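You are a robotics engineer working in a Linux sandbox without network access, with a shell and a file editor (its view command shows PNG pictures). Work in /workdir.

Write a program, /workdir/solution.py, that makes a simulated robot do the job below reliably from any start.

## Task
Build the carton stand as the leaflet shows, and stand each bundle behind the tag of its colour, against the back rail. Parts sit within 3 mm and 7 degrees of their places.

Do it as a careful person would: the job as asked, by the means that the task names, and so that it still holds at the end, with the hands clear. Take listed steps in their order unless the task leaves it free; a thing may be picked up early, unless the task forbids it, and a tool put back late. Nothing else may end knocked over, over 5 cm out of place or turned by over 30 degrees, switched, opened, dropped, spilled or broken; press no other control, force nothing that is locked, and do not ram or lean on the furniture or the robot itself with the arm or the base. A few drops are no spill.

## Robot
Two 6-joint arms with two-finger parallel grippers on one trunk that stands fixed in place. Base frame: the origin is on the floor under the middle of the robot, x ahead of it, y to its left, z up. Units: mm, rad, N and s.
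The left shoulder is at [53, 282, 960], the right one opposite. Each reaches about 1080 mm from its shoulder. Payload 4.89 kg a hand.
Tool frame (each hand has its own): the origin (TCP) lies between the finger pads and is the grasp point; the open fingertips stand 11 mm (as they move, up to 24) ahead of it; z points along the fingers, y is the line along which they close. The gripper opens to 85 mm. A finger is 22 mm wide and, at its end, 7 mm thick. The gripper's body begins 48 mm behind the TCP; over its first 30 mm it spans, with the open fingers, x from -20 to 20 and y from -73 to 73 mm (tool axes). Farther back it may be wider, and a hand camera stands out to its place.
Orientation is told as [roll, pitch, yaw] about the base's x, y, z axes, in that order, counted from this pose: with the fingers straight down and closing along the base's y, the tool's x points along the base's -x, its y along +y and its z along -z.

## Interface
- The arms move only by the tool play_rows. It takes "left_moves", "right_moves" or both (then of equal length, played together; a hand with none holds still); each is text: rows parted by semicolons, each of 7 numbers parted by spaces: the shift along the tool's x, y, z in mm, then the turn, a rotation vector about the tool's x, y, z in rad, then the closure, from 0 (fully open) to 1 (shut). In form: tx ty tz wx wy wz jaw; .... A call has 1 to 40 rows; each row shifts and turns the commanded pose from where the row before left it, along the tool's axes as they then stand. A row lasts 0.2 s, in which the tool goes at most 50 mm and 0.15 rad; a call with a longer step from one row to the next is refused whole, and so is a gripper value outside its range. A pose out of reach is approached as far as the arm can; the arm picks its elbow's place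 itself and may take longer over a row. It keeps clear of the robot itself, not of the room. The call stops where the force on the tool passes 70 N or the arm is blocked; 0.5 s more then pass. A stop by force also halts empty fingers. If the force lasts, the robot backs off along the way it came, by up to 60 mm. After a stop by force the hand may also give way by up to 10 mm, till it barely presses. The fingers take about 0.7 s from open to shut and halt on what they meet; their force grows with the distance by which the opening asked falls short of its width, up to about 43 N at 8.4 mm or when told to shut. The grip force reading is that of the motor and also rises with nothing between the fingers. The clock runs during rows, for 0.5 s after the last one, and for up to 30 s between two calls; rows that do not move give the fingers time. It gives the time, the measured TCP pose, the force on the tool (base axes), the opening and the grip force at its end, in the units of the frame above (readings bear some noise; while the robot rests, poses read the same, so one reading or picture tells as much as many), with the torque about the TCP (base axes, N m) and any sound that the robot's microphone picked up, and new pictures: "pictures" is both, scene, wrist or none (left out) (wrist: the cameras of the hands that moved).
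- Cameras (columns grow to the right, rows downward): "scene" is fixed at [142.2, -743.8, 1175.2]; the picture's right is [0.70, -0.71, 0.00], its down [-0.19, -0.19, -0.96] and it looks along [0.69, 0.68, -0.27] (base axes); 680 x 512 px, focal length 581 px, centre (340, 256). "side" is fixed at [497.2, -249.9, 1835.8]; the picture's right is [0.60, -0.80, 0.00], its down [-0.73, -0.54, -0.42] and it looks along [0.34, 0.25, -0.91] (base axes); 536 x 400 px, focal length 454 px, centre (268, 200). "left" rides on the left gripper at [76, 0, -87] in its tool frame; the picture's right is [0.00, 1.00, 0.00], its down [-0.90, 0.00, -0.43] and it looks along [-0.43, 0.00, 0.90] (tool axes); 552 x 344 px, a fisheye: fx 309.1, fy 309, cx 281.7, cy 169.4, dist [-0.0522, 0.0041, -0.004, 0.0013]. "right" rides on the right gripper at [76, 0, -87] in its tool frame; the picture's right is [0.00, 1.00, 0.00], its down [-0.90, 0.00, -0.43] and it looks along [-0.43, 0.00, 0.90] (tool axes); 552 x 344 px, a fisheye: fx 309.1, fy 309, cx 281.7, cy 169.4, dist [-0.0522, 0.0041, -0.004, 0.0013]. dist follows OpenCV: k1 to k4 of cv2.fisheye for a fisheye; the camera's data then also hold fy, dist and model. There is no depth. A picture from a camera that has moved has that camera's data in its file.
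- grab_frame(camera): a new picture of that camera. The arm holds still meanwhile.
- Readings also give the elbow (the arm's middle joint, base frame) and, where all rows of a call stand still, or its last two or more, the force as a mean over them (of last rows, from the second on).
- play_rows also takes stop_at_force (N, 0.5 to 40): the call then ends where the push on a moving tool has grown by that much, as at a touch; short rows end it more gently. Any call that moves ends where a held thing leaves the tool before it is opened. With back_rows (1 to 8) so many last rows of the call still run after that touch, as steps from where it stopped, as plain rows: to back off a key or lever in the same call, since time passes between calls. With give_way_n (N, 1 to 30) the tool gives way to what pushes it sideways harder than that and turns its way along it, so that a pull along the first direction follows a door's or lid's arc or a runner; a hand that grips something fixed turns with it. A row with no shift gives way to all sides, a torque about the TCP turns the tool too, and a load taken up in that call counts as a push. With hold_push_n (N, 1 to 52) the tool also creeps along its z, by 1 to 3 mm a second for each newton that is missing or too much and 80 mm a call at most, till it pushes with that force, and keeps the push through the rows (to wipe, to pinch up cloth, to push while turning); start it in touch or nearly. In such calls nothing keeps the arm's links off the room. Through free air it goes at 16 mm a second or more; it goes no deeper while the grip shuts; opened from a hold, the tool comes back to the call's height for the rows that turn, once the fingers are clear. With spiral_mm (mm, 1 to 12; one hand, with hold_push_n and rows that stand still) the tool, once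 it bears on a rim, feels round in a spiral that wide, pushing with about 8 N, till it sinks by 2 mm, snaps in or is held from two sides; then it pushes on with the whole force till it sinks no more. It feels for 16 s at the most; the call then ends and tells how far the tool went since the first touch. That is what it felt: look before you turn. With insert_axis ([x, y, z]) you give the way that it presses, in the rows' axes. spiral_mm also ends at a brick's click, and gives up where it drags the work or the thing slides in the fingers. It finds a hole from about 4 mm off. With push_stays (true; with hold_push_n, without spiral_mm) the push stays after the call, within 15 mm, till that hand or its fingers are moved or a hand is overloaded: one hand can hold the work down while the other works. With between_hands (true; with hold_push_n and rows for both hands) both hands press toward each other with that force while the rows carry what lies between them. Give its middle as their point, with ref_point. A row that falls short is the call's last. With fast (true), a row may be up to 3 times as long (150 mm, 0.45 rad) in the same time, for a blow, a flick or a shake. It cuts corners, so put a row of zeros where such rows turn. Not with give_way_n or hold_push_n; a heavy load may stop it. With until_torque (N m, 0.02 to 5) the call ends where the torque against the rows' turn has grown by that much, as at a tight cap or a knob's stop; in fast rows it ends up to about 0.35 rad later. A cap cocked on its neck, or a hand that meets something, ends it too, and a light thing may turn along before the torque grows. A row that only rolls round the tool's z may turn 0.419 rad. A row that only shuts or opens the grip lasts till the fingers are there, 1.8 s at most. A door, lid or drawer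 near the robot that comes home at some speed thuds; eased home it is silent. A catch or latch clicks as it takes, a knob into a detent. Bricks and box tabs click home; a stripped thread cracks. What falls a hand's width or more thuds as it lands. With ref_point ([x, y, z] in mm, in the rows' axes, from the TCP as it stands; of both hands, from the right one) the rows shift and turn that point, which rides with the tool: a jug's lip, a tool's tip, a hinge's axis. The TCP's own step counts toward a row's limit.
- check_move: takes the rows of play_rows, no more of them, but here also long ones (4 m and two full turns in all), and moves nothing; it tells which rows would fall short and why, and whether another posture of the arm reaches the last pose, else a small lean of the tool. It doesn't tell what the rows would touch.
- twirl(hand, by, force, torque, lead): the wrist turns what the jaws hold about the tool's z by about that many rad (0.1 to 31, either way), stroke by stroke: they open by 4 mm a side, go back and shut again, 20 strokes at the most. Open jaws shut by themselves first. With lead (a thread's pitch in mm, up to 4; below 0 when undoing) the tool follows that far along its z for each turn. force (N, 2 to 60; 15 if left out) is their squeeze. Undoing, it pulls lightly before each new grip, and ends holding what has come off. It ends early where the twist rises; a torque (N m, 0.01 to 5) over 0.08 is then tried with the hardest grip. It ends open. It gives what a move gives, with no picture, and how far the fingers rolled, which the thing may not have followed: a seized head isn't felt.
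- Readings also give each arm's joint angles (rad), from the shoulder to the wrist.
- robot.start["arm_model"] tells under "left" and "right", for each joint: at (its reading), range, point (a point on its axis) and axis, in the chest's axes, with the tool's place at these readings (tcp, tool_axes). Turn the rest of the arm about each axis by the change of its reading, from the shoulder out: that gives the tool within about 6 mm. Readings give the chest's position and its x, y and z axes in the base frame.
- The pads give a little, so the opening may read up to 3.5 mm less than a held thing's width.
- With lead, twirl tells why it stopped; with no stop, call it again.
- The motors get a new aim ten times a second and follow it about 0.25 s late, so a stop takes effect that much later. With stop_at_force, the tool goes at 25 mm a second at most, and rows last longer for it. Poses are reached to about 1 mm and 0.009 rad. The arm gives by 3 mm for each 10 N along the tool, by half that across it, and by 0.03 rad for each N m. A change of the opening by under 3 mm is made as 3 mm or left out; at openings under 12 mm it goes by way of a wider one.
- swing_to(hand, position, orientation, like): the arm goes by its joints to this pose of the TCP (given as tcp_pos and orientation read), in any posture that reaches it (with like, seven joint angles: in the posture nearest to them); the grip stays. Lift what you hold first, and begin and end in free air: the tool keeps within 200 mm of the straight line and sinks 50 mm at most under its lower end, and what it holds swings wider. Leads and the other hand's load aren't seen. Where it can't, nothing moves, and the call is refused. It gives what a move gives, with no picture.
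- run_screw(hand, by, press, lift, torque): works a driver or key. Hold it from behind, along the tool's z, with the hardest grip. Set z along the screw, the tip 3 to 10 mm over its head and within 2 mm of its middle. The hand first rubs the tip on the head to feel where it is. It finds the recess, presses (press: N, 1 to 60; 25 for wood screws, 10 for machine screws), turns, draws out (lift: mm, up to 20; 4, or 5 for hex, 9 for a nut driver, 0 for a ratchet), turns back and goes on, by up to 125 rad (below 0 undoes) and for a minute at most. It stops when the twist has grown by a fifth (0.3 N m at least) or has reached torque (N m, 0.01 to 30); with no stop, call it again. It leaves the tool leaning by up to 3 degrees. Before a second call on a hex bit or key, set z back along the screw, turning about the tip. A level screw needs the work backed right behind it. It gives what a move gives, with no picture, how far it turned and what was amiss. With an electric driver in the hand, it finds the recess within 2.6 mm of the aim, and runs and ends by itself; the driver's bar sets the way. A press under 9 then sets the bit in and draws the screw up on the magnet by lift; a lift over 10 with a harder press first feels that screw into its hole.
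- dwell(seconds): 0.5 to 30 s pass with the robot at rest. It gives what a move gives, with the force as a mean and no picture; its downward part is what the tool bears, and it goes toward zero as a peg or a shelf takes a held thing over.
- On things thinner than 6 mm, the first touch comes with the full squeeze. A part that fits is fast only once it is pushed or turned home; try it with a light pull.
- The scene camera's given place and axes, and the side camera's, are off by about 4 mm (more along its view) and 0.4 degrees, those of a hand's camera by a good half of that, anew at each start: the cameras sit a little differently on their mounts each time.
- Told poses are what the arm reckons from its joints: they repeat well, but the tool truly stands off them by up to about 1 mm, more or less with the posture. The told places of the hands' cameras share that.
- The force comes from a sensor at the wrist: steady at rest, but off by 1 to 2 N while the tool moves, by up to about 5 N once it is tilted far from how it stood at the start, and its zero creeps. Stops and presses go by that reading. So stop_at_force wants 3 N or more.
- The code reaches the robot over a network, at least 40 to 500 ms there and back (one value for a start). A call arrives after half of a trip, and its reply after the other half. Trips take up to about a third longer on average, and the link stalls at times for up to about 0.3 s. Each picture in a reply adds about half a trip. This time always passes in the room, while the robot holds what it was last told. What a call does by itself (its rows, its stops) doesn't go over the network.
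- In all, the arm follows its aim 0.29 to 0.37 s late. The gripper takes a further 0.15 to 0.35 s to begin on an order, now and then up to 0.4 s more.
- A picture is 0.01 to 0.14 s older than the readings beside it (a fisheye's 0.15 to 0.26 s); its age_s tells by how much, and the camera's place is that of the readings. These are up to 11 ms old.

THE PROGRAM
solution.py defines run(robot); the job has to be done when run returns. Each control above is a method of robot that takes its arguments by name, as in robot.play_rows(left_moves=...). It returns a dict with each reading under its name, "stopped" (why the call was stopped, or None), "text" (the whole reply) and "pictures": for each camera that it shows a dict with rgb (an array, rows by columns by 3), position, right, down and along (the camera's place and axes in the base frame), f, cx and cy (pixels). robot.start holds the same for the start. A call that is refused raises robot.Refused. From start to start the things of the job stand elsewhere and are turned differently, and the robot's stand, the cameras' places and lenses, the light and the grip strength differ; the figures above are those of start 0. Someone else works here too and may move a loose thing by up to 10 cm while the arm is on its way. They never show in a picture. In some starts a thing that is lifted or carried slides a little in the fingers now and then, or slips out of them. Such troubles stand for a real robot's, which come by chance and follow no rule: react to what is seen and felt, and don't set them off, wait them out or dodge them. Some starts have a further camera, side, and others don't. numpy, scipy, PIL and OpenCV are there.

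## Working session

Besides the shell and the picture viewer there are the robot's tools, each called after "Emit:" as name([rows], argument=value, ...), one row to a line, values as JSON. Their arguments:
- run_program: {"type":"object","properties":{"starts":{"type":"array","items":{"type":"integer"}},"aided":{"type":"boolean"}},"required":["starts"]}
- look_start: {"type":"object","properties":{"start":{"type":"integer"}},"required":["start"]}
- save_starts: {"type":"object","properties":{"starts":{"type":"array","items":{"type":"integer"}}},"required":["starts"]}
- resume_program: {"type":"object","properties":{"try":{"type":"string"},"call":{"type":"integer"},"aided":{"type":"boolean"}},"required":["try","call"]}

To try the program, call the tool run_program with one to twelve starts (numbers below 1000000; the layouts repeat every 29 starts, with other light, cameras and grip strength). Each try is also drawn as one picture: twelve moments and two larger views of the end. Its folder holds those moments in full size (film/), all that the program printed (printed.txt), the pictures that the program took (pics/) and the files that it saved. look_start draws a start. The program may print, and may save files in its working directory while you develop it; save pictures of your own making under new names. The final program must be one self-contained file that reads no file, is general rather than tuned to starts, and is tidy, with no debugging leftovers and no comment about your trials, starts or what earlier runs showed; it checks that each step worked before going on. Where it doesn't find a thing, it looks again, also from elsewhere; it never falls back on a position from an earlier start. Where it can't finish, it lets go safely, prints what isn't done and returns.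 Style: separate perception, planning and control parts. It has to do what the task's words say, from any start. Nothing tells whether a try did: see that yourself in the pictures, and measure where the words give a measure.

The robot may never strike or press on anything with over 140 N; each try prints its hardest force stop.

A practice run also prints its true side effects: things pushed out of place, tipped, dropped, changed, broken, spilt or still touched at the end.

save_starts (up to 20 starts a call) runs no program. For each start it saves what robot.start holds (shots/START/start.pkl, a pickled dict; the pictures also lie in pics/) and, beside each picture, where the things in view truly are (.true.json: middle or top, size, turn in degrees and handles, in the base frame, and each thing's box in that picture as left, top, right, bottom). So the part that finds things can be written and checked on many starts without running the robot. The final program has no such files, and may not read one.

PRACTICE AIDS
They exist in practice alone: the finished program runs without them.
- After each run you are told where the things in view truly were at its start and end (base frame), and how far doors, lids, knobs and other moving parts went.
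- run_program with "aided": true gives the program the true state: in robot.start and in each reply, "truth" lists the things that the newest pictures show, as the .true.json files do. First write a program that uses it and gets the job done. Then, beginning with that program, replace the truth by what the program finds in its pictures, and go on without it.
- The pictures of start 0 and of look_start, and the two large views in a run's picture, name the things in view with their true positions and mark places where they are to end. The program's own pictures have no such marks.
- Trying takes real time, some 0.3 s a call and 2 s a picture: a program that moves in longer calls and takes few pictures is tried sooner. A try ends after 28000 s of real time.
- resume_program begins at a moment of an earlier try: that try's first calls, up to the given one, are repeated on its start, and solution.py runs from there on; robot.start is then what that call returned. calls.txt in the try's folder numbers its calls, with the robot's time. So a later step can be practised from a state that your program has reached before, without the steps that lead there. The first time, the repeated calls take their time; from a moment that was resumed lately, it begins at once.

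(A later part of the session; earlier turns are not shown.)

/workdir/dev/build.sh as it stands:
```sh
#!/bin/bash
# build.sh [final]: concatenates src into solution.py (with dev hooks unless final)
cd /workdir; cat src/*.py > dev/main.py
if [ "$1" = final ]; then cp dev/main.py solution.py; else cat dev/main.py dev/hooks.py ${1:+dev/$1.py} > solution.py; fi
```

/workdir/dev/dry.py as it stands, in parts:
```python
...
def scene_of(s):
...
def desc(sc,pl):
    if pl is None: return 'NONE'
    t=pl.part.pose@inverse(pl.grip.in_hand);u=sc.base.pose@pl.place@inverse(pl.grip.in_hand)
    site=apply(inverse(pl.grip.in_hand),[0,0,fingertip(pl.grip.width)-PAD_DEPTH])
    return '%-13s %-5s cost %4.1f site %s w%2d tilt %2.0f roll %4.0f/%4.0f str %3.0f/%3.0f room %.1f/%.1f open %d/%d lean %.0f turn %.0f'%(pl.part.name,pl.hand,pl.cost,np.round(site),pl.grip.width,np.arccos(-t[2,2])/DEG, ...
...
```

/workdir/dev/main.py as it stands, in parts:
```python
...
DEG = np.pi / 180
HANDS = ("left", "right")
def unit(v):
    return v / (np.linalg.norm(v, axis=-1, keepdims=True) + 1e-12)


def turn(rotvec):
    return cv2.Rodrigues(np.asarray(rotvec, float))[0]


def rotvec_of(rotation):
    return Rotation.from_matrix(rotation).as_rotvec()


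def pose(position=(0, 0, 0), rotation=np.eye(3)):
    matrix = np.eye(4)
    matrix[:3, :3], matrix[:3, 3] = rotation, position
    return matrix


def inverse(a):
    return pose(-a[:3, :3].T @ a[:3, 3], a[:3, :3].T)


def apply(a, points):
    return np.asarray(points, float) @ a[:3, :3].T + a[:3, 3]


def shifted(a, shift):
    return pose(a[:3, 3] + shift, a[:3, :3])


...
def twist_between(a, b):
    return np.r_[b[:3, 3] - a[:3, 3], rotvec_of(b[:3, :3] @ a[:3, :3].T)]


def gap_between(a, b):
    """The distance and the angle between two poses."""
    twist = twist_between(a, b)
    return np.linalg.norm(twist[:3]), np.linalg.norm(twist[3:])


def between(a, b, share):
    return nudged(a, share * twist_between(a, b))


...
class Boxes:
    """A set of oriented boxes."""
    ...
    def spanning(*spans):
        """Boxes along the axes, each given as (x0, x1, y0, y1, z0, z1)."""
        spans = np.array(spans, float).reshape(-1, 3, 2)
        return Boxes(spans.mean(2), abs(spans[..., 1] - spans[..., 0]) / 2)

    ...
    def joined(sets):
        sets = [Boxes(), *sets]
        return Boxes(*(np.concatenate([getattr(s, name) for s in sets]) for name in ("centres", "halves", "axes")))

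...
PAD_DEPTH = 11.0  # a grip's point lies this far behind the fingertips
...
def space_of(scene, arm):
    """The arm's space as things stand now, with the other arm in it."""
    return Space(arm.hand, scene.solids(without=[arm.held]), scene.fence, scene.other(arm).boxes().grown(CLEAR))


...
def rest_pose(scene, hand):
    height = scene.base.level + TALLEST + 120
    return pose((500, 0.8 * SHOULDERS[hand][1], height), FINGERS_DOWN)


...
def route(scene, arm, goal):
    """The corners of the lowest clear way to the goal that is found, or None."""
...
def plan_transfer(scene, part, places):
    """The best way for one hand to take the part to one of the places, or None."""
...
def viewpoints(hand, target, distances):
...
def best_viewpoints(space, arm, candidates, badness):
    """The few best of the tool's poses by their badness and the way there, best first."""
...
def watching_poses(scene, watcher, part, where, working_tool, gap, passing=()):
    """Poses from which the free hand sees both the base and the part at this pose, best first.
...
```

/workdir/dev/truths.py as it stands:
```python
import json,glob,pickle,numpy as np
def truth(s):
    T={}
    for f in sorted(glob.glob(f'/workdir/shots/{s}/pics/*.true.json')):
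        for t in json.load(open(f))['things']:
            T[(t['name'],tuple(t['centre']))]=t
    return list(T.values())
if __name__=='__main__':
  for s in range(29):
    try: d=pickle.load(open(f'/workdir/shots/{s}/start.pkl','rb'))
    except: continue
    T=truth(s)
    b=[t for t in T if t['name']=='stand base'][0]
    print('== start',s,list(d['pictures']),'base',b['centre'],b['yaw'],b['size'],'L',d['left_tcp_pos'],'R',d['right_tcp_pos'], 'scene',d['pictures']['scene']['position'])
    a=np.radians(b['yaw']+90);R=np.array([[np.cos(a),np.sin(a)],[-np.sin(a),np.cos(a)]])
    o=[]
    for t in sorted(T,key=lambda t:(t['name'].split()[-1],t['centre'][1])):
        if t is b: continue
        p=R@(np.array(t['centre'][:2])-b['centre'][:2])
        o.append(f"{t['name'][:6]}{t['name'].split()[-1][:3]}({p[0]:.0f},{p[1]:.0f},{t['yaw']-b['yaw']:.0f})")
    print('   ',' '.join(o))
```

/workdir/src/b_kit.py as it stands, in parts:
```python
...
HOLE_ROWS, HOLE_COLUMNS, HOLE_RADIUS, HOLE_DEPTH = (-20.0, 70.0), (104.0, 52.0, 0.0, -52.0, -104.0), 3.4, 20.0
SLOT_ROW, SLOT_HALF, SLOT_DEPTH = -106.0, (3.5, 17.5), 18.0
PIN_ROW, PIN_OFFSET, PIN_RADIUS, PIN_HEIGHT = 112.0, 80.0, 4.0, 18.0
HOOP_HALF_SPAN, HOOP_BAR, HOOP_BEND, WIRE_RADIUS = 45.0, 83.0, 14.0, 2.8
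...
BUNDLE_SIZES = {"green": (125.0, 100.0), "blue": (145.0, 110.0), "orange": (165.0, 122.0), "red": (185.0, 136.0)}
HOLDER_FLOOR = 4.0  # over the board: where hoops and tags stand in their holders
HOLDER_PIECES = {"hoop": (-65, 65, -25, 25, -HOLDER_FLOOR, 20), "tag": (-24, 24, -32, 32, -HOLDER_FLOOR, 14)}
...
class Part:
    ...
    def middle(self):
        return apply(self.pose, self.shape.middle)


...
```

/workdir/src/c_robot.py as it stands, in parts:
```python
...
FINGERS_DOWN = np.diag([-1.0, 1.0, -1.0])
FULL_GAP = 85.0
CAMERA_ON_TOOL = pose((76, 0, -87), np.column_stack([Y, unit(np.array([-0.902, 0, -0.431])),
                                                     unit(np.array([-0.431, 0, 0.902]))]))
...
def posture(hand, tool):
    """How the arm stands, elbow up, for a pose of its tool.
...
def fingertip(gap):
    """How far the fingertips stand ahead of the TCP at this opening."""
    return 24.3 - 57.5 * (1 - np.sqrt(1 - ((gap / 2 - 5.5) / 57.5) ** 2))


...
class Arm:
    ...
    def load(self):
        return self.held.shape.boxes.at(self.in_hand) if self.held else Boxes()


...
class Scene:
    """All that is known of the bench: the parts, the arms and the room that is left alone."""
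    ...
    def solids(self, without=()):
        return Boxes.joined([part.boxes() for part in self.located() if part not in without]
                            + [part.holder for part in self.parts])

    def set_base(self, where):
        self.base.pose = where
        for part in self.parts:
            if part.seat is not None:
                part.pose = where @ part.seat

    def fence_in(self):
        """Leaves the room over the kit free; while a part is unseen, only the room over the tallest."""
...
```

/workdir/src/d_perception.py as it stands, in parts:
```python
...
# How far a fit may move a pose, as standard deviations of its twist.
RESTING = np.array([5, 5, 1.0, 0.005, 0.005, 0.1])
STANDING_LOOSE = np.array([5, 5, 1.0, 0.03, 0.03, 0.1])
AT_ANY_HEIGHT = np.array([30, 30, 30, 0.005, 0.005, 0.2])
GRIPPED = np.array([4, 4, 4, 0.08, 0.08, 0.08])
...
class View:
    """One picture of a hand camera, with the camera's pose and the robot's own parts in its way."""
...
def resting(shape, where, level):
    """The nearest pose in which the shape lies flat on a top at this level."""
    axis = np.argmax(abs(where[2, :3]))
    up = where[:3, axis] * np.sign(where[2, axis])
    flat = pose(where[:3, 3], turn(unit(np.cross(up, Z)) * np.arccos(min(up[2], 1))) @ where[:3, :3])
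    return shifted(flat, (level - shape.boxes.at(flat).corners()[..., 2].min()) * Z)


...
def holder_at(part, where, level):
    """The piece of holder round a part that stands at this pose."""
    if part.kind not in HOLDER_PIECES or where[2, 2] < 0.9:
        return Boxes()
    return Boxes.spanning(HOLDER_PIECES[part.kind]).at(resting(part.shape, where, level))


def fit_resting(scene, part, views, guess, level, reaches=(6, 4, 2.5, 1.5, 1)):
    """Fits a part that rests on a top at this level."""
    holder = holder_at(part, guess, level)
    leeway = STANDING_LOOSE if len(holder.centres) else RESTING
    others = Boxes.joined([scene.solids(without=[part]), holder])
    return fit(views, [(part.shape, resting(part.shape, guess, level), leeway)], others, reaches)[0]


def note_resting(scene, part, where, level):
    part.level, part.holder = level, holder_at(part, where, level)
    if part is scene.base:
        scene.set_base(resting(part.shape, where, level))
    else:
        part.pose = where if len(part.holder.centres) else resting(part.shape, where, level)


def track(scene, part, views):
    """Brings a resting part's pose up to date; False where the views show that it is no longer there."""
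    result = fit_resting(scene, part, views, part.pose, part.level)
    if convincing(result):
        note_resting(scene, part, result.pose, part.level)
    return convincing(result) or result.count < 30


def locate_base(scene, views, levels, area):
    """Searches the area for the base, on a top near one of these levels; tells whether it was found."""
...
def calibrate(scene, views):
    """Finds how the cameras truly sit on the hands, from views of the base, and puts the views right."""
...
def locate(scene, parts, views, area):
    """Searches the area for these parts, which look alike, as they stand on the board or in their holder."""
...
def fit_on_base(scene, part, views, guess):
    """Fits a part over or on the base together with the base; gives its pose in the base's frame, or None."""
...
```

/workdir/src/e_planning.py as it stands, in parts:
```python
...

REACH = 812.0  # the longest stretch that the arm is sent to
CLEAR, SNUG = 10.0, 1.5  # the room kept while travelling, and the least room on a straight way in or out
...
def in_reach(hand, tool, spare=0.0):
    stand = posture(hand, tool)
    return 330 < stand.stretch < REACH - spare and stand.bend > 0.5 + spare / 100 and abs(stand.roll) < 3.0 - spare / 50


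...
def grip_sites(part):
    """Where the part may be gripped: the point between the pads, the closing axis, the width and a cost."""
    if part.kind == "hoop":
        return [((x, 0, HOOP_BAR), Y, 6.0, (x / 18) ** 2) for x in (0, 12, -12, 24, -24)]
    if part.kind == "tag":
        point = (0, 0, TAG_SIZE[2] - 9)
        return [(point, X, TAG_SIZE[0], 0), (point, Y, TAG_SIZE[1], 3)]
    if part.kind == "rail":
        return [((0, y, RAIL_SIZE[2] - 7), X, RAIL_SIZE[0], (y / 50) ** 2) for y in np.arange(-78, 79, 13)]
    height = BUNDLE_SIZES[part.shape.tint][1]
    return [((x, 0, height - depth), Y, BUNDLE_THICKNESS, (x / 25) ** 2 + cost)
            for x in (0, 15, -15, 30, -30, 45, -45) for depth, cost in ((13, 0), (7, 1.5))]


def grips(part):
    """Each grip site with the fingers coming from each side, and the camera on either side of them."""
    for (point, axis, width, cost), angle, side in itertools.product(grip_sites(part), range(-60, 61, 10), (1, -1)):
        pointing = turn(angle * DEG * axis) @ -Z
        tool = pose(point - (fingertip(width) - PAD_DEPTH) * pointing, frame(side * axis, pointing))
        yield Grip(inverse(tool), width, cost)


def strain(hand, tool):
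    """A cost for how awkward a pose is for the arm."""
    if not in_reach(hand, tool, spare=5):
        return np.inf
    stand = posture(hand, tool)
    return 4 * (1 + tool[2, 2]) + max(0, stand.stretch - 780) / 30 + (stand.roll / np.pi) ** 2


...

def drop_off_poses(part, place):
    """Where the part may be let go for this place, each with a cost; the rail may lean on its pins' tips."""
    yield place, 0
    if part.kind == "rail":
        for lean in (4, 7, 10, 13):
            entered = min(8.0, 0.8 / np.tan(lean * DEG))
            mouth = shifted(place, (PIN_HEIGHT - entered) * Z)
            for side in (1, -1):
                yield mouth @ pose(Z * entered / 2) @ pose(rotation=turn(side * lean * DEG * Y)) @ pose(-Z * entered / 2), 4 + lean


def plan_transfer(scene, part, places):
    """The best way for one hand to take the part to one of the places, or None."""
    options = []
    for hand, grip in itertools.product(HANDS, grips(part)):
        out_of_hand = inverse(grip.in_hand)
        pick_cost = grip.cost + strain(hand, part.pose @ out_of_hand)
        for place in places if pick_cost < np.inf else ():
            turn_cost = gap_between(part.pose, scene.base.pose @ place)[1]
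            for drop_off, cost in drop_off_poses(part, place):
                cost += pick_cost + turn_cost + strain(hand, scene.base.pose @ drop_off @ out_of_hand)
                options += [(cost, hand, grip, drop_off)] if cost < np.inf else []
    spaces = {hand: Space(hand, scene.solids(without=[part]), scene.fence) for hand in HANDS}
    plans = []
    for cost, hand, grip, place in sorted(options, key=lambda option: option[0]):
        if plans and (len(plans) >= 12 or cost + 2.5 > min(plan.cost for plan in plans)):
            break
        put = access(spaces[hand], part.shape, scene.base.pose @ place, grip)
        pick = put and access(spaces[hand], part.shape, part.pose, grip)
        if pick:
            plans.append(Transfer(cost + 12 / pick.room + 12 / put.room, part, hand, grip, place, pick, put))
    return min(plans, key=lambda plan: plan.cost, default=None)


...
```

```bash
cd /workdir && python - <<'E'
s=open('src/e_planning.py').read()
s=s.replace("REACH = 812.0","REACH = 814.0").replace("if not in_reach(hand, tool, spare=5):","if not in_reach(hand, tool, spare=4):")
s=s.replace('''        return [((x, 0, HOOP_BAR), Y, 6.0, (x / 18) ** 2) for x in (0, 12, -12, 24, -24)]''',
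'''        return [((x, 0, HOOP_BAR), turn(rolled * DEG * X) @ Y, 6.0, (x / 15) ** 2 + abs(rolled) / 8)
                for x in (0, 15, -15) for rolled in (0, 15, -15, 30, -30)]''')
s=s.replace("for y in np.arange(-78, 79, 13)]","for y in np.arange(-104, 105, 13)]")
s=s.replace("pointing = turn(angle * DEG * axis) @ -Z","pointing = turn(angle * DEG * axis) @ unit(axis[2] * axis - Z)")
a=s.index('def drop_off_poses');b=s.index('def plan_transfer')
s=s[:a]+'''def drop_off_poses(part, place):
    """Where the part may be let go for this place, each with a cost.

    Where the arm can't hold it upright there, the rail or a tag may lean, entered only as far as
    its play allows; let go, it slides home.
    """
    poses = [(place, 0)]
    if part.kind in ("rail", "tag"):
        for lean, side, axis in itertools.product((4, 6, 8, 10, 12, 14), (1, -1), (Y,) if part.kind == "rail" else (X, Y)):
            entered = min(8.0, 0.8 / np.tan(lean * DEG)) * Z
            leaning = pose(entered / 2, turn(side * lean * DEG * axis)) @ pose(-entered / 2)
            poses.append((shifted(place, ENTRY_DEPTH[part.kind] * Z - entered) @ leaning, 6 + lean))
    return poses


'''+s[b:]
s=s.replace('''    options = []
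    for hand, grip in itertools.product(HANDS, grips(part)):
        out_of_hand = inverse(grip.in_hand)
        pick_cost = grip.cost + strain(hand, part.pose @ out_of_hand)
        for place in places if pick_cost < np.inf else ():
            turn_cost = gap_between(part.pose, scene.base.pose @ place)[1]
            for drop_off, cost in drop_off_poses(part, place):
                cost += pick_cost + turn_cost + strain(hand, scene.base.pose @ drop_off @ out_of_hand)
                options += [(cost, hand, grip, drop_off)] if cost < np.inf else []
''','''    drop_offs = [(drop_off, cost + gap_between(part.pose, scene.base.pose @ place)[1])
                 for place in places for drop_off, cost in drop_off_poses(part, place)]
    options = []
    for hand, grip in itertools.product(HANDS, grips(part)):
        out_of_hand = inverse(grip.in_hand)
        pick_cost = grip.cost + strain(hand, part.pose @ out_of_hand)
        for drop_off, cost in drop_offs if pick_cost < np.inf else ():
            cost += pick_cost + strain(hand, scene.base.pose @ drop_off @ out_of_hand)
            options += [(cost, hand, grip, drop_off)] if cost < np.inf else []
''')
open('src/e_planning.py','w').write(s)
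s=open('src/b_kit.py').read()
s=s.replace("HOLDER_FLOOR = 4.0",'''ENTRY_DEPTH = {"hoop": HOLE_DEPTH, "rail": PIN_HEIGHT, "tag": SLOT_DEPTH, "bundle": 0.0}
HOLDER_FLOOR = 4.0''')
open('src/b_kit.py','w').write(s)
E
dev/build.sh; cd dev; (python dry.py $(seq 0 14) > /tmp/d1.txt & python dry.py $(seq 15 28) > /tmp/d2.txt; wait); cat /tmp/d1.txt /tmp/d2.txt | grep -E "^==|NONE|lean [1-9]|room [0-2]\.|/1\.[0-9] open" | grep -v "bundle.*room [3-9].[0-9]/2.0" | cut -c1-170; grep -A15 -E "^== (9|13) " /tmp/d1.txt | cut -c1-170
```

```text
== 0 [898. -81. 780.   0.   0.   2.]
back rail     right cost 28.2 site [  0. -65.  21.] w18 tilt 20 roll   92/  92 str 592/808 room 6.9/4.3 open 36/29 lean 14 turn 14 0.7s
== 1 [ 835. -120.  780.    0.    0.    0.]
== 2 [849. -88. 780.   0.   0.   0.]
back rail     right cost 15.7 site [  0. -13.  21.] w18 tilt 20 roll  -81/ -83 str 555/808 room 6.9/5.9 open 36/36 lean 4 turn 4 1.3s
== 3 [801. -32. 780.   0.   0.   1.]
== 4 [893. -82. 780.   0.   0.   1.]
back rail     right cost 25.9 site [  0. -65.  21.] w18 tilt 20 roll   93/  92 str 585/809 room 6.9/4.9 open 36/29 lean 12 turn 12 0.8s
== 5 [835. -70. 780.   0.   0.   0.]
== 6 [785. -70. 780.   0.   0.   0.]
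== 7 [804.  26. 780.   0.   0.   2.]
== 8 [ 894. -127.  780.    0.    0.    0.]
back rail     right cost 23.6 site [  0. -65.  21.] w18 tilt 20 roll   91/  90 str 573/807 room 6.9/5.3 open 36/29 lean 10 turn 10 0.9s
== 9 [811. -70. 780.   0.   0.  87.]
== 10 [835. -20. 780.   0.   0.   0.]
== 11 [ 885. -120.  780.    0.    0.    0.]
back rail     right cost 21.8 site [  0. -65.  21.] w18 tilt 20 roll  -89/ -89 str 566/808 room 6.9/5.0 open 36/29 lean 8 turn 8 0.9s
== 12 [ 853. -138.  780.    0.    0.    2.]
back rail     right cost 15.5 site [  0. -13.  21.] w18 tilt 20 roll  -88/ -89 str 545/804 room 6.9/6.4 open 36/36 lean 4 turn 4 1.2s
== 13 [870.  17. 780.   0.   0.  91.]
red tag       left  cost 26.9 site [ 0. -0. 41.] w 6 tilt 30 roll  107/ -26 str 559/789 room 9.0/5.5 open 24/17 lean 14 turn 92 0.3s
== 14 [840. -27. 780.   0.   0.   0.]
== 15 [847. -27. 780.   0.   0.   0.]
== 16 [ 850. -180.  780.    0.    0.    1.]
== 17 [885. -20. 780.   0.   0.   0.]
back rail     right cost 28.2 site [  0. -65.  21.] w18 tilt 20 roll  100/  97 str 595/805 room 6.9/4.3 open 36/29 lean 14 turn 14 1.0s
== 18 [ 842. -181.  780.    0.    0.   -1.]
== 19 [835. -20. 780.   0.   0.   0.]
== 20 [ 785. -180.  780.    0.    0.    0.]
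== 21 [801. -80. 780.   0.   0.   1.]
== 22 [ 901. -136.  780.    0.    0.    1.]
back rail     right cost 25.8 site [  0. -65.  21.] w18 tilt 20 roll   88/  89 str 581/807 room 6.9/4.9 open 36/29 lean 12 turn 12 0.9s
== 23 [885. -20. 780.   0.   0.   0.]
back rail     right cost 28.2 site [  0. -65.  21.] w18 tilt 20 roll  100/  97 str 595/805 room 6.9/4.3 open 36/29 lean 14 turn 14 1.0s
== 24 [857.  28. 780.   0.   0.   2.]
== 25 [785. -70. 780.   0.   0.   0.]
== 26 [855. -38. 780.   0.   0.   2.]
== 27 [885. -20. 780.   0.   0.   0.]
back rail     right cost 28.2 site [  0. -65.  21.] w18 tilt 20 roll  100/  97 str 595/805 room 6.9/4.3 open 36/29 lean 14 turn 14 1.0s
== 28 [889. -69. 780.   0.   0.   0.]
back rail     right cost 25.8 site [  0. -65.  21.] w18 tilt 20 roll   96/  94 str 582/805 room 6.9/4.9 open 36/29 lean 12 turn 12 0.9s
== 9 [811. -70. 780.   0.   0.  87.]
hoop 5        right cost  5.3 site [ 0.  0. 83.] w 6 tilt 20 roll   28/ -76 str 745/796 room 9.2/9.2 open 24/24 lean 0 turn 87 0.1s
hoop 4        left  cost  4.4 site [ 0.  0. 83.] w 6 tilt  0 roll  -10/  67 str 694/697 room 9.2/9.2 open 24/24 lean 0 turn 93 0.1s
hoop 3        left  cost  5.3 site [ 0.  0. 83.] w 6 tilt 20 roll   -7/  76 str 593/792 room 9.2/9.2 open 24/24 lean 0 turn 93 0.1s
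hoop 2        left  cost  4.4 site [ 0.  0. 83.] w 6 tilt  0 roll   -3/  69 str 668/741 room 9.2/9.2 open 24/24 lean 0 turn 93 0.1s
hoop 1        left  cost  4.5 site [ 0.  0. 83.] w 6 tilt 10 roll    0/  73 str 613/765 room 9.2/9.2 open 24/24 lean 0 turn 93 0.1s
back rail     left  cost  4.7 site [  0. -26.  21.] w18 tilt  0 roll   57/ -14 str 654/766 room 9.0/8.2 open 36/36 lean 0 turn 87 1.5s
green tag     right cost  7.7 site [ 0.  0. 41.] w34 tilt  0 roll   35/ -77 str 746/607 room 7.5/9.0 open 52/52 lean 0 turn 87 0.2s
blue tag      left  cost 13.0 site [-0.  0. 41.] w34 tilt 20 roll    1/-115 str 617/778 room 7.5/2.0 open 52/39 lean 0 turn 87 0.3s
orange tag    right cost 12.1 site [ 0.  0. 41.] w34 tilt  0 roll   31/ -79 str 703/704 room 9.0/2.0 open 52/39 lean 0 turn 87 0.4s
red tag       right cost  5.4 site [ 0.  0. 41.] w 6 tilt  0 roll  128/  10 str 792/754 room 9.0/7.3 open 24/24 lean 0 turn 87 0.1s
orange bundle right cost  4.3 site [  0.   0. 109.] w34 tilt  0 roll    3/ -71 str 644/773 room 9.0/9.0 open 52/52 lean 0 turn 87 0.1s
red bundle    right cost  9.5 site [  0.   0. 123.] w34 tilt 20 roll   -8/ -77 str 536/777 room 9.0/2.0 open 52/39 lean 0 turn 87 0.4s
green bundle  right cost  4.3 site [ 0.  0. 87.] w34 tilt  0 roll   -2/ -67 str 626/690 room 9.0/9.0 open 52/52 lean 0 turn 87 0.2s
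blue bundle   right cost  9.0 site [ 0.  0. 97.] w34 tilt  0 roll  -13/ -69 str 621/730 room 9.0/2.0 open 52/39 lean 0 turn 87 0.4s
== 10 [835. -20. 780.   0.   0.   0.]
--
== 13 [870.  17. 780.   0.   0.  91.]
hoop 5        left  cost  7.7 site [ 0. -0. 83.] w 6 tilt 25 roll   -5/  79 str 657/798 room 8.6/8.6 open 24/24 lean 0 turn 89 0.1s
hoop 4        left  cost  4.3 site [ 0.  0. 83.] w 6 tilt  0 roll   -2/  70 str 715/704 room 9.2/9.2 open 24/24 lean 0 turn 89 0.1s
hoop 3        left  cost  5.7 site [ 0.  0. 83.] w 6 tilt 20 roll    1/  78 str 618/806 room 9.2/9.2 open 24/24 lean 0 turn 89 0.1s
hoop 2        left  cost  4.3 site [ 0.  0. 83.] w 6 tilt  0 roll    4/  72 str 701/749 room 9.2/9.2 open 24/24 lean 0 turn 89 0.1s
hoop 1        left  cost  4.5 site [ 0.  0. 83.] w 6 tilt 10 roll    8/  75 str 652/776 room 9.2/9.2 open 24/24 lean 0 turn 89 0.1s
back rail     left  cost  4.8 site [  0. -26.  21.] w18 tilt  0 roll   66/ -11 str 630/779 room 9.0/8.2 open 36/36 lean 0 turn 91 1.3s
green tag     left  cost  8.1 site [-0.  0. 41.] w34 tilt 10 roll   -2/-115 str 624/764 room 7.5/9.0 open 52/52 lean 0 turn 91 0.2s
blue tag      left  cost 13.2 site [-0.  0. 41.] w34 tilt 20 roll    8/-112 str 656/785 room 7.5/2.0 open 52/39 lean 0 turn 91 0.2s
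orange tag    right cost 12.3 site [ 0.  0. 41.] w34 tilt 10 roll   36/ -81 str 774/782 room 9.0/2.0 open 52/39 lean 0 turn 91 0.3s
red tag       left  cost 26.9 site [ 0. -0. 41.] w 6 tilt 30 roll  107/ -26 str 559/789 room 9.0/5.5 open 24/17 lean 14 turn 92 0.3s
orange bundle left  cost  5.5 site [  0.   0. 109.] w34 tilt 20 roll  -30/  77 str 786/791 room 9.0/9.0 open 52/52 lean 0 turn 89 0.2s
red bundle    left  cost 14.0 site [-15.   0. 123.] w34 tilt 50 roll  -31/  84 str 806/799 room 8.1/2.0 open 52/39 lean 0 turn 89 0.5s
green bundle  right cost  4.4 site [ 0.  0. 87.] w34 tilt  0 roll    6/ -67 str 696/779 room 9.0/9.0 open 52/52 lean 0 turn 91 0.1s
blue bundle   right cost  9.9 site [-15.   0.  97.] w34 tilt 10 roll   -5/ -72 str 612/791 room 9.0/2.0 open 52/39 lean 0 turn 91 0.5s
== 14 [840. -27. 780.   0.   0.   0.]
```

```bash
cd /workdir && python - <<'E'
s=open('src/d_perception.py').read()
s=s.replace('''RESTING = np.array([5, 5, 1.0, 0.005, 0.005, 0.1])
STANDING_LOOSE = np.array([5, 5, 1.0, 0.03, 0.03, 0.1])
''','''RESTING = np.array([5, 5, 1.0, 0.006, 0.006, 0.1])
''')
s=s.replace('''    holder = holder_at(part, guess, level)
    leeway = STANDING_LOOSE if len(holder.centres) else RESTING
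    others = Boxes.joined([scene.solids(without=[part]), holder])
    return fit(views, [(part.shape, resting(part.shape, guess, level), leeway)], others, reaches)[0]
''','''    others = Boxes.joined([scene.solids(without=[part]), holder_at(part, guess, level)])
    return fit(views, [(part.shape, resting(part.shape, guess, level), RESTING)], others, reaches)[0]
''')
s=s.replace('''    part.level, part.holder = level, holder_at(part, where, level)
    if part is scene.base:
        scene.set_base(resting(part.shape, where, level))
    else:
        part.pose = where if len(part.holder.centres) else resting(part.shape, where, level)
''','''    part.pose, part.level, part.holder = resting(part.shape, where, level), level, holder_at(part, where, level)
    if part is scene.base:
        scene.set_base(part.pose)
''')
open('src/d_perception.py','w').write(s)
E
cat > src/f_control.py <<'E'
# ======================================================================================
# Control
# ======================================================================================

ROWS_PER_CALL = 40
BRISK, CARRYING, CAREFUL, CREEPING = 40.0, 30.0, 5.0, 2.0  # mm a row
SWING = 0.12  # rad a row


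def glide(a, b, stride):
    """One pose for each row on the straight way from a to b; fast ways begin and end gently."""
    distance, angle = gap_between(a, b)
    rows = max(distance / stride, angle / min(SWING, stride / 150))
    steps = np.ones(int(rows) + 1)
    if stride > CAREFUL and rows > 0.3:
        steps = np.r_[0.3, 0.7, np.ones(max(0, int(np.ceil(rows - 2)))), 0.7, 0.3]
    return [between(a, b, share) for share in np.cumsum(steps) / steps.sum()]


class Driver:
    """Plays motions on the robot and keeps the arms' state up to date from its replies."""

    def __init__(self, robot, arms):
        self.robot, self.arms = robot, arms
        self.read(robot.start)
        self.aims = {hand: arm.tool for hand, arm in arms.items()}  # the poses that the arms were last told
        self.jaws = {hand: float(np.clip(1 - arm.gap / FULL_GAP, 0, 1)) for hand, arm in arms.items()}

    def read(self, reply):
        for hand, arm in self.arms.items():
            rotation = Rotation.from_euler("xyz", reply[f"{hand}_orientation"]).as_matrix() @ FINGERS_DOWN
            arm.tool, arm.gap = pose(reply[f"{hand}_tcp_pos"], rotation), reply[f"{hand}_finger_gap"]
            arm.force = np.array(reply[f"{hand}_contact_force"])
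            if arm.held:
                arm.held.pose = arm.tool @ arm.in_hand

    def look(self, arm):
        picture = self.robot.grab_frame(camera=arm.hand)["pictures"][arm.hand]
        view = View(picture, arm, self.arms.values())
        arm.lens = view.lens
        return view

    def play(self, arm, poses, **options):
        """Plays one call that leads through the poses; gives the reply."""
        rows = []
        for a, b in zip([self.aims[arm.hand], *poses], poses):
            step = inverse(a) @ b
            rows.append(" ".join(f"{n:.5f}" for n in (*step[:3, 3], *rotvec_of(step[:3, :3]), self.jaws[arm.hand])))
        reply = self.robot.play_rows(**{f"{arm.hand}_moves": ";".join(rows)}, **options)
        self.read(reply)
        self.aims[arm.hand] = arm.tool if reply["stopped"] else poses[-1]
        return reply

    def move(self, arm, legs, guard=None):
        """Goes straight to each (pose, stride) in turn; gives why the arm stopped short, or None.

        With a guard, in N, it stops at a touch of that force.
        """
        poses = [self.aims[arm.hand]]
        for corner, stride in legs:
            poses += glide(poses[-1], corner, stride)
        poses = [*poses[1:], poses[-1]]
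        for first in range(0, len(poses), ROWS_PER_CALL):
            options = {"stop_at_force": guard} if guard else {}
            stopped = self.play(arm, poses[first:first + ROWS_PER_CALL], **options)["stopped"]
            if stopped:
                return stopped
        return None

    def travel(self, arm, corners):
        """Moves through free air, and then trues the told pose by where the arm came to rest."""
        stopped = self.move(arm, [(corner, CARRYING if arm.held else BRISK) for corner in corners])
        distance, angle = gap_between(self.aims[arm.hand], arm.tool)
        self.aims[arm.hand] = between(self.aims[arm.hand], arm.tool, 1.0 if distance > 2 or angle > 0.015 else 0.4)
        return stopped or ("out of reach" if distance > 8 else None)

    def set_gap(self, arm, gap):
        self.jaws[arm.hand] = float(np.clip(1 - gap / FULL_GAP, 0, 1))
        self.play(arm, [self.aims[arm.hand]] * 3)

    def feel_for_hole(self, arm):
        """Presses the held part down and feels round until it sinks in."""
        down = arm.tool[:3, :3].T @ -Z
        self.play(arm, [self.aims[arm.hand]] * 3, hold_push_n=10, spiral_mm=4, insert_axis=down.tolist())
        self.aims[arm.hand] = arm.tool


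E
cat > src/g_job.py <<'E'
# ======================================================================================
# The job
# ======================================================================================

BENCH_LEVELS = (760, 720, 800, 680, 840)  # the heights at which the board is looked for
BENCH_SPOTS = ((850, 0), (850, -300), (850, 300), (650, 0), (650, -400), (650, 400))
SIDE_SPOTS = ((0, 270), (-130, 200), (0, 450), (-150, 400))  # from the base, to each hand's side
CALIBRATION_LOOKS = ((0, 15), (90, 0), (0, 45), (-90, 0), (150, -30))  # yaw and pitch of the hand, in degrees
BUNDLE_SQUEEZE = 5.0  # mm by which the opening asked falls short of a bundle: a moderate grip
TOLERANCE = (2.0, 5 * DEG)


class Trouble(Exception):
    """A step did not go as planned."""


class Job:
    def __init__(self, robot):
        self.scene = Scene()
        self.driver = Driver(robot, self.scene.arms)

    # ---- Getting about ----

    def travel(self, arm, *goals):
        """Takes the arm to the first of the goals that it has a way to; the other arm makes room if need be."""
        other = self.scene.other(arm)
        for last_chance in (False, True):
            for goal in goals:
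                corners = route(self.scene, arm, goal)
                if corners is not None:
                    stopped = self.driver.travel(arm, corners)
                    if stopped:
                        raise Trouble(f"the {arm.hand} arm was stopped on its way: {stopped}")
                    return
            if last_chance or other.held or not self.park(other):
                raise Trouble(f"the {arm.hand} arm has no clear way")

    def park(self, arm):
        corners = route(self.scene, arm, rest_pose(self.scene, arm.hand))
        return corners is not None and not self.driver.travel(arm, corners)

    def glance(self, arm, target, distance, yaw=0, pitch=15):
        """A view of the target from about this distance, with the hand turned about so."""
        wanted = turn(yaw * DEG * Z) @ turn(-pitch * DEG * Y) @ FINGERS_DOWN
        candidates = viewpoints(arm.hand, np.asarray(target, float), (distance, 1.2 * distance))
        self.travel(arm, *best_viewpoints(space_of(self.scene, arm), arm, candidates,
                                          lambda tool: 4 * np.linalg.norm(rotvec_of(tool[:3, :3] @ wanted.T))))
        return self.driver.look(arm)

    # ---- Finding the kit ----

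    def find_base(self):
        scene, views = self.scene, []
        lowest = min(arm.tool[2, 3] for arm in scene.arms.values())
        scene.fence = Boxes.spanning((0, 2000, -2000, 2000, 0, lowest - 45), (950, 2000, -2000, 2000, 0, 2000))
        for x, y in BENCH_SPOTS:
            arm = scene.arms["left" if y > 0 else "right"]
            views.append(self.glance(arm, (x, y, BENCH_LEVELS[0]), 400))
            if locate_base(scene, views, BENCH_LEVELS, (500, 1100, -600, 600)):
                return
        raise Trouble("the base was not found")

    def survey(self):
        """Finds the base, trues both cameras on it and finds all the other parts."""
        scene = self.scene
        self.find_base()
        scene.fence_in()
        centre, views = scene.base.pose[:3, 3], []
        for arm in sorted(scene.arms.values(), key=lambda arm: np.linalg.norm(arm.tool[:3, 3] - centre)):
            side = 1 if arm.hand == "left" else -1
            views += [self.glance(arm, centre, 290, side * yaw, pitch) for yaw, pitch in CALIBRATION_LOOKS]
            views.append(self.glance(arm, centre + [0, side * 270, 0], 330))
        calibrate(scene, views)
        self.find_parts(views)

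    def find_parts(self, views):
        """Locates each part whose place is not known, and takes further views as long as one is missing."""
        scene = self.scene
        x, y, z = scene.base.pose[:3, 3]
        groups = [[part] for part in (*scene.bundles, scene.rail)] + [scene.hoops] + [[tag] for tag in scene.tags]
        for ahead, aside in (*SIDE_SPOTS, (None, None)):
            for group in groups:
                missing = [part for part in group if part.pose is None]
                if missing:
                    locate(scene, missing, views, (x - 330, x + 230, y - 560, y + 560))
            scene.fence_in()
            missing = [part.name for part in scene.parts if part.pose is None]
            if not missing:
                return
            if ahead is not None:
                views = views + [self.glance(scene.arms[hand], (x + ahead, y + side * aside, z), 300, side * 30, 30)
                                 for hand, side in zip(HANDS, (1, -1))]
        raise Trouble(f"not found: {', '.join(missing)}")

    # ---- Moving one part ----

    def watch(self, watcher, part, tool, grip, passing=()):
        """Places the free hand where it sees the base and the part, held with the tool at this pose."""
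        poses = watching_poses(self.scene, watcher, part, tool @ grip.in_hand, tool, grip.width, passing)
        if not poses or poses[0] is not watcher.tool:
            self.travel(watcher, *poses)

    def pick(self, plan):
        """Takes the part up; False where it has moved since the plan was made."""
        scene, driver, part, grip = self.scene, self.driver, plan.part, plan.grip
        arm, planned = scene.arms[plan.hand], part.pose
        self.travel(arm, plan.pick.free)
        driver.set_gap(arm, plan.pick.opening)
        put_down = scene.base.pose @ plan.place @ inverse(grip.in_hand)
        self.watch(scene.other(arm), part, plan.put.lifted, grip,
                   (planned @ inverse(grip.in_hand), plan.pick.lifted, put_down, plan.put.free))
        if not track(scene, part, [driver.look(arm)]):
            raise Trouble(f"the {part.name} is no longer where it was")
        distance, angle = gap_between(planned, part.pose)
        if distance > 4 or angle > 4 * DEG:
            return False
        correction = part.pose @ inverse(planned)
        grasp = part.pose @ inverse(grip.in_hand)
        if driver.move(arm, [(correction @ plan.pick.free, CREEPING), (grasp, CAREFUL)], guard=6):
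            raise Trouble(f"the fingers met something on the way to the {part.name}")
        driver.set_gap(arm, grip.width - BUNDLE_SQUEEZE if part.kind == "bundle" else 0)
        if not grip.width - 3.5 < arm.gap < grip.width + 2:
            raise Trouble(f"the fingers did not close on the {part.name}")
        arm.held, arm.in_hand, part.seat = part, inverse(arm.tool) @ part.pose, None
        stopped = driver.move(arm, [(correction @ plan.pick.lifted, CAREFUL)])
        if stopped:
            raise Trouble(f"the {part.name} could not be lifted: {stopped}")
        return True

    def measure_in_hand(self, arm):
        """Finds how the held part truly lies in the hand, against the base as both cameras see it."""
        views = [self.driver.look(each) for each in self.scene.arms.values()]
        seen = fit_on_base(self.scene, arm.held, views, arm.held.pose)
        if seen is None:
            raise Trouble(f"the {arm.held.name} was not seen over the base")
        arm.held.pose = self.scene.base.pose @ seen
        arm.in_hand = inverse(arm.tool) @ arm.held.pose

    def lower(self, arm, place, feeling):
        """Lowers the held part straight into its place; tells whether it got there."""
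        part, driver = arm.held, self.driver
        goal = self.scene.base.pose @ place @ inverse(arm.in_hand)
        height = (arm.tool - goal)[2, 3]
        upright = place[2, 2] > 0.9999
        if part.kind == "bundle":
            short = -4 * self.scene.base.pose[:3, 0]
            if driver.move(arm, [(shifted(goal, short + height * Z), CREEPING), (shifted(goal, short + 2 * Z), CAREFUL)], guard=5):
                return False
            driver.move(arm, [(shifted(goal, 2 * Z - short / 8), CREEPING / 2)], guard=4)
            driver.move(arm, [(shifted(driver.aims[arm.hand], -3.5 * Z), CREEPING / 2)], guard=5)
        else:
            driver.move(arm, [(shifted(goal, (height - 5) * Z), CREEPING)], guard=8)
            driver.move(arm, [(shifted(goal, -1.0 * upright * Z), CREEPING)], guard=8)
            if feeling and (arm.tool - goal)[2, 3] > 2.5:
                driver.feel_for_hole(arm)
        return (arm.tool - goal)[2, 3] < 2.5

    def put(self, plan):
        scene, driver, part = self.scene, self.driver, plan.part
        arm = scene.arms[plan.hand]
        over = inverse(scene.base.pose) @ plan.put.lifted @ plan.grip.in_hand
        way_back = (plan.put.free - scene.base.pose @ plan.place @ inverse(plan.grip.in_hand))[:3, 3]
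        self.travel(arm, plan.put.lifted)
        for attempt in range(4):
            self.measure_in_hand(arm)
            if self.lower(arm, plan.place, feeling=attempt > 0):
                break
            driver.move(arm, [(scene.base.pose @ over @ inverse(arm.in_hand), CAREFUL)])
        else:
            raise Trouble(f"the {part.name} did not go in")
        arm.held = None
        driver.set_gap(arm, plan.put.opening)
        driver.move(arm, [(shifted(driver.aims[arm.hand], way_back), 2 * CAREFUL)])
        place = min(part.places, key=lambda place: sum(gap_between(place, plan.place)))
        part.seat = fit_on_base(scene, part, [driver.look(each) for each in scene.arms.values()], scene.base.pose @ place)
        if part.seat is None:
            raise Trouble(f"the {part.name} was not seen in its place")
        scene.set_base(scene.base.pose)

    # ---- The leaflet's steps ----

    @staticmethod
    def in_place(part):
        return part.seat is not None and any(np.all(np.less(gap_between(part.seat, place), TOLERANCE)) for place in part.places)

    def next_plan(self):
        """The plan for the next part in the leaflet's order; None once all are in place."""
        scene = self.scene
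        tallest_first = sorted(scene.bundles, key=lambda bundle: -bundle.shape.middle[2])
        nearest_first = sorted(scene.hoops, key=lambda hoop: gap_between(hoop.pose, scene.base.pose)[0])
        for step in (nearest_first, [scene.rail], scene.tags, tallest_first):
            waiting = [part for part in step if not self.in_place(part)]
            for part in waiting:
                taken = [other.seat for other in step if other is not part and other.seat is not None]
                places = [place for place in part.places if all(abs((place - seat)[1, 3]) > 20 for seat in taken)]
                places.sort(key=lambda place: -round(gap_between(scene.base.pose @ place, part.pose)[0]))
                plan = plan_transfer(scene, part, places[:2]) or plan_transfer(scene, part, places[2:])
                if plan:
                    return plan
            if waiting:
                raise Trouble(f"no hand can take the {waiting[0].name} to its place")
        return None

    def build(self):
        self.survey()
        for _ in range(30):
            plan = self.next_plan()
            if plan is None:
                break
            if self.pick(plan):
                self.put(plan)
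        for arm in self.scene.arms.values():
            self.park(arm)


def run(robot):
    job = Job(robot)
    try:
        job.build()
    except Trouble as trouble:
        print(f"Stopped: {trouble}")
E
cat > dev/hooks.py <<'E'


# ---------------- dev hooks ----------------
import time as _t, pickle as _pk, traceback as _tb
np.set_printoptions(precision=2, suppress=True, linewidth=220)
def _P6(p): return None if p is None else np.r_[p[:3,3],rotvec_of(p[:3,:3])/DEG]
_S={'clock':0,'n':0,'views':0}
def _log(*a): print('[%3d %5.0fs]'%(_S['n'],_S['clock']),*a,flush=True)
_play=Driver.play
def _dplay(self,arm,poses,**o):
    r=_play(self,arm,poses,**o);_S['clock']=r['clock'];_S['n']+=1
    e=twist_between(poses[-1],arm.tool)
    extra=[x for x in r['text'].split('\n') if not x.startswith(('left_','right_','chest','clock','left joints','right joints','stopped')) and x.strip()]
    if o or r['stopped'] or extra or np.linalg.norm(e[:3])>1.5 or _VERBOSE:
        _log('   play',arm.hand,len(poses),o or '','at',arm.tool[:3,3],'err',np.r_[e[:3],e[3:]/DEG],'F',arm.force,'gap',arm.gap,r[arm.hand+'_grip_force'],(r['stopped'] or '')[:130],extra or '')
    return r
Driver.play=_dplay
_VERBOSE=True
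_look=Driver.look
def _dlook(self,arm):
    v=_look(self,arm);_S['n']+=1;v.n=_S['n']
    sc=_S['job'].scene
    _S.setdefault('snaps',{})[v.n]=dict(hand=arm.hand,arms={h:(a.tool,a.gap,a.camera_fix) for h,a in sc.arms.items()},parts={p.name:(p.pose,p.level,p.seat,(p.holder.centres,p.holder.halves,p.holder.axes)) for p in sc.parts})
    return v
Driver.look=_dlook
_fit=fit
def fit(views,items,others,reaches=(6,4,2.5,1.5,1),mounts=None):
    r=_fit(views,items,others,reaches,mounts)
    if len(views)<=3 or mounts is not None:
        for it,f in zip(items,r):
            d=twist_between(it[1],f.pose)
            _log('   fit',it[0].kind,it[0].tint,[getattr(v,'n',0) for v in views],'sup %.2f n %d'%(f.support,f.count),'moved',np.r_[d[:3],d[3:]/DEG],'sd',np.r_[f.spread[:3],f.spread[3:]/DEG])
    if mounts: _log('mounts',{h:_P6(m) for h,m in mounts.items()})
    return r
def _wrap(cls,name,before=None,after=None):
    f=getattr(cls,name)
    def g(self,*a,**k):
        if before: before(self,*a,**k)
        r=f(self,*a,**k)
        if after: after(self,r,*a,**k)
        return r
    setattr(cls,name,g)
def _desc(self,pl):
    if pl is None: return
    sc=self.scene
    t=pl.part.pose@inverse(pl.grip.in_hand);u=sc.base.pose@pl.place@inverse(pl.grip.in_hand)
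    site=apply(inverse(pl.grip.in_hand),[0,0,fingertip(pl.grip.width)-PAD_DEPTH])
    _log('PLAN %-13s %-5s cost %4.1f site %s w%2d tilt %2.0f roll %4.0f/%4.0f str %3.0f/%3.0f room %.1f/%.1f open %d/%d lean %.0f'%(pl.part.name,pl.hand,pl.cost,np.round(site),pl.grip.width,np.arccos(-t[2,2])/DEG,posture(pl.hand,t).roll/DEG,posture(pl.hand,u).roll/DEG,posture(pl.hand,t).stretch,posture(pl.hand,u).stretch,pl.pick.room,pl.put.room,pl.pick.opening,pl.put.opening,np.arccos(min(1,pl.place[2,2]))/DEG),'cpu %.0f'%_t.process_time())
_wrap(Job,'next_plan',after=_desc)
def _dump(self,*a,**k):
    for p in self.scene.parts: _log('PART',p.name,_P6(p.pose))
_wrap(Job,'find_parts',after=_dump)
def _seat(self,r,plan):
    p=plan.part;pl=min(p.places,key=lambda q:sum(gap_between(q,p.seat)));d=twist_between(pl,p.seat)
    _log('SEAT',p.name,np.r_[d[:3],d[3:]/DEG],'base',_P6(self.scene.base.pose))
_wrap(Job,'put',after=_seat)
_wrap(Job,'__init__',after=lambda self,r,*a:_S.update(job=self))
_Tinit=Trouble.__init__
def _tinit(self,*a):
    _Tinit(self,*a);_log('TROUBLE',*a)
Trouble.__init__=_tinit
_run=run
def run(robot):
    try: _run(robot)
    except Exception: _tb.print_exc(file=__import__('sys').stdout)
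    finally:
        _pk.dump(_S.get('snaps'),open('snaps.pkl','wb'));_log('END cpu %.0f'%_t.process_time())
E
dev/build.sh; cat > dev/fake.py <<'E'
"""kinematic dry run: perception replaced by truth"""
import sys;sys.path.insert(0,'/workdir/dev')
from dry import *
class Fake:
    Refused=RuntimeError
    def __init__(s,n):
        s.start=pickle.load(open(f'/workdir/shots/{n}/start.pkl','rb'));s.clock=0;s.calls=0;s.pics=0
        s.T={h:pose(s.start[h+'_tcp_pos'],FINGERS_DOWN) for h in HANDS};s.gap={h:85. for h in HANDS};s.width=0;s.jaw={h:0 for h in HANDS}
    def play_rows(s,left_moves=None,right_moves=None,**k):
        h='left' if left_moves else 'right';rows=[np.array(r.split(),float) for r in (left_moves or right_moves).split(';')]
        assert len(rows)<=40
        for r in rows:
            assert np.linalg.norm(r[:3])<=50 and np.linalg.norm(r[3:6])<=.15,r
            s.T[h]=s.T[h]@pose(r[:3],turn(r[3:6]));s.clock+=max(.2,np.linalg.norm(r[:3])/25 if k else 0)
            if posture(h,s.T[h]).stretch>816: print('  !! stretch',posture(h,s.T[h]).stretch)
        if r[6]!=s.jaw[h]: s.gap[h]=max(85*(1-r[6]),s.width if 85*(1-r[6])<s.width else 0);s.clock+=.7
        s.jaw[h]=r[6];s.clock+=.8;s.calls+=1
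        o=dict(stopped=None,text='',clock=s.clock)
        for h in HANDS: o.update({h+'_tcp_pos':s.T[h][:3,3],h+'_orientation':Rotation.from_matrix(s.T[h][:3,:3]@FINGERS_DOWN).as_euler('xyz'),h+'_finger_gap':s.gap[h],h+'_contact_force':[0,0,0],h+'_grip_force':0})
        return o
    def grab_frame(s,camera):
        s.pics+=1;c=s.T[camera]@CAMERA_ON_TOOL
        return dict(pictures={camera:dict(s.start['pictures'][camera],position=c[:3,3],down=c[:3,1],along=c[:3,2])})
def go(n,verbose=False):
    tr=scene_of(n);R=Fake(n)
    def lb(sc,*a): note_resting(sc,sc.base,tr.base.pose,758);return True
    def loc(sc,parts,*a):
        for p in parts:
            q=[q for q in tr.parts if q.name==p.name][0];note_resting(sc,p,q.pose,q.level)
    main.locate_base=lb;main.locate=loc;main.calibrate=lambda *a:None;main.track=lambda *a:True
    main.fit_on_base=lambda sc,p,v,g:inverse(sc.base.pose)@g
    job=Job(R);np_=job.next_plan
    def nx():
        pl=np_()
        if pl:
            R.width=pl.grip.width
            if verbose: print('%4.0f'%R.clock,desc(job.scene,pl))
        return pl
    job.next_plan=nx
    pk=job.park
    def park(a):
        r=pk(a);R.parks=getattr(R,'parks',0)+1
        if verbose: print('   park',a.hand,r)
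        return r
    job.park=park
    t=time.time()
    try: job.build();res='ok'
    except Trouble as e: res='TROUBLE %s after %s'%(e,[p.name for p in job.scene.parts if p.seat is not None][-1:])
    print(n,res,'sim %.0f calls %d pics %d parks %d cpu %.0f'%(R.clock,R.calls,R.pics,getattr(R,'parks',0),time.time()-t),flush=True)
if __name__=='__main__':
    for n in sys.argv[1:]: go(int(n),len(sys.argv)==2)
E
cd dev; OMP_NUM_THREADS=1 python fake.py 0
```

```text
Traceback (most recent call last):
  File "/workdir/dev/fake.py", line 51, in <module>
    for n in sys.argv[1:]: go(int(n),len(sys.argv)==2)
                           ~~^^^^^^^^^^^^^^^^^^^^^^^^^
  File "/workdir/dev/fake.py", line 47, in go
    try: job.build();res='ok'
         ~~~~~~~~~^^
  File "/workdir/dev/main.py", line 1347, in build
    self.survey()
    ~~~~~~~~~~~^^
  File "/workdir/dev/main.py", line 1213, in survey
    views += [self.glance(arm, centre, 290, side * yaw, pitch) for yaw, pitch in CALIBRATION_LOOKS]
              ~~~~~~~~~~~^^^^^^^^^^^^^^^^^^^^^^^^^^^^^^^^^^^^^
  File "/workdir/dev/main.py", line 1188, in glance
    self.travel(arm, *best_viewpoints(space_of(self.scene, arm), arm, candidates,
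    ~~~~~~~~~~~^^^^^^^^^^^^^^^^^^^^^^^^^^^^^^^^^^^^^^^^^^^^^^^^^^^^^^^^^^^^^^^^^^
  File "/workdir/dev/main.py", line 1171, in travel
    corners = route(self.scene, arm, goal)
  File "/workdir/dev/main.py", line 882, in route
    corners += unwound(hand, corners[-1], corner)
               ~~~~~~~^^^^^^^^^^^^^^^^^^^^^^^^^^^
  File "/workdir/dev/main.py", line 850, in unwound
    return [*unwound(hand, a, middle), *unwound(hand, middle, b)]
             ~~~~~~~^^^^^^^^^^^^^^^^^
  File "/workdir/dev/main.py", line 850, in unwound
    return [*unwound(hand, a, middle), *unwound(hand, middle, b)]
             ~~~~~~~^^^^^^^^^^^^^^^^^
  File "/workdir/dev/main.py", line 850, in unwound
    return [*unwound(hand, a, middle), *unwound(hand, middle, b)]
             ~~~~~~~^^^^^^^^^^^^^^^^^
  File "/workdir/dev/main.py", line 848, in unwound
    middle = pose((a[:3, 3] + b[:3, 3]) / 2, frame(a[:3, 1], a[:3, 2] + b[:3, 2]))
                                             ~~~~~^^^^^^^^^^^^^^^^^^^^^^^^^^^^^^^
  File "/workdir/dev/main.py", line 79, in frame
    x_axis = unit(np.cross(y_axis, z_axis))
                  ~~~~~~~~^^^^^^^^^^^^^^^^
RecursionError: maximum recursion depth exceeded
```

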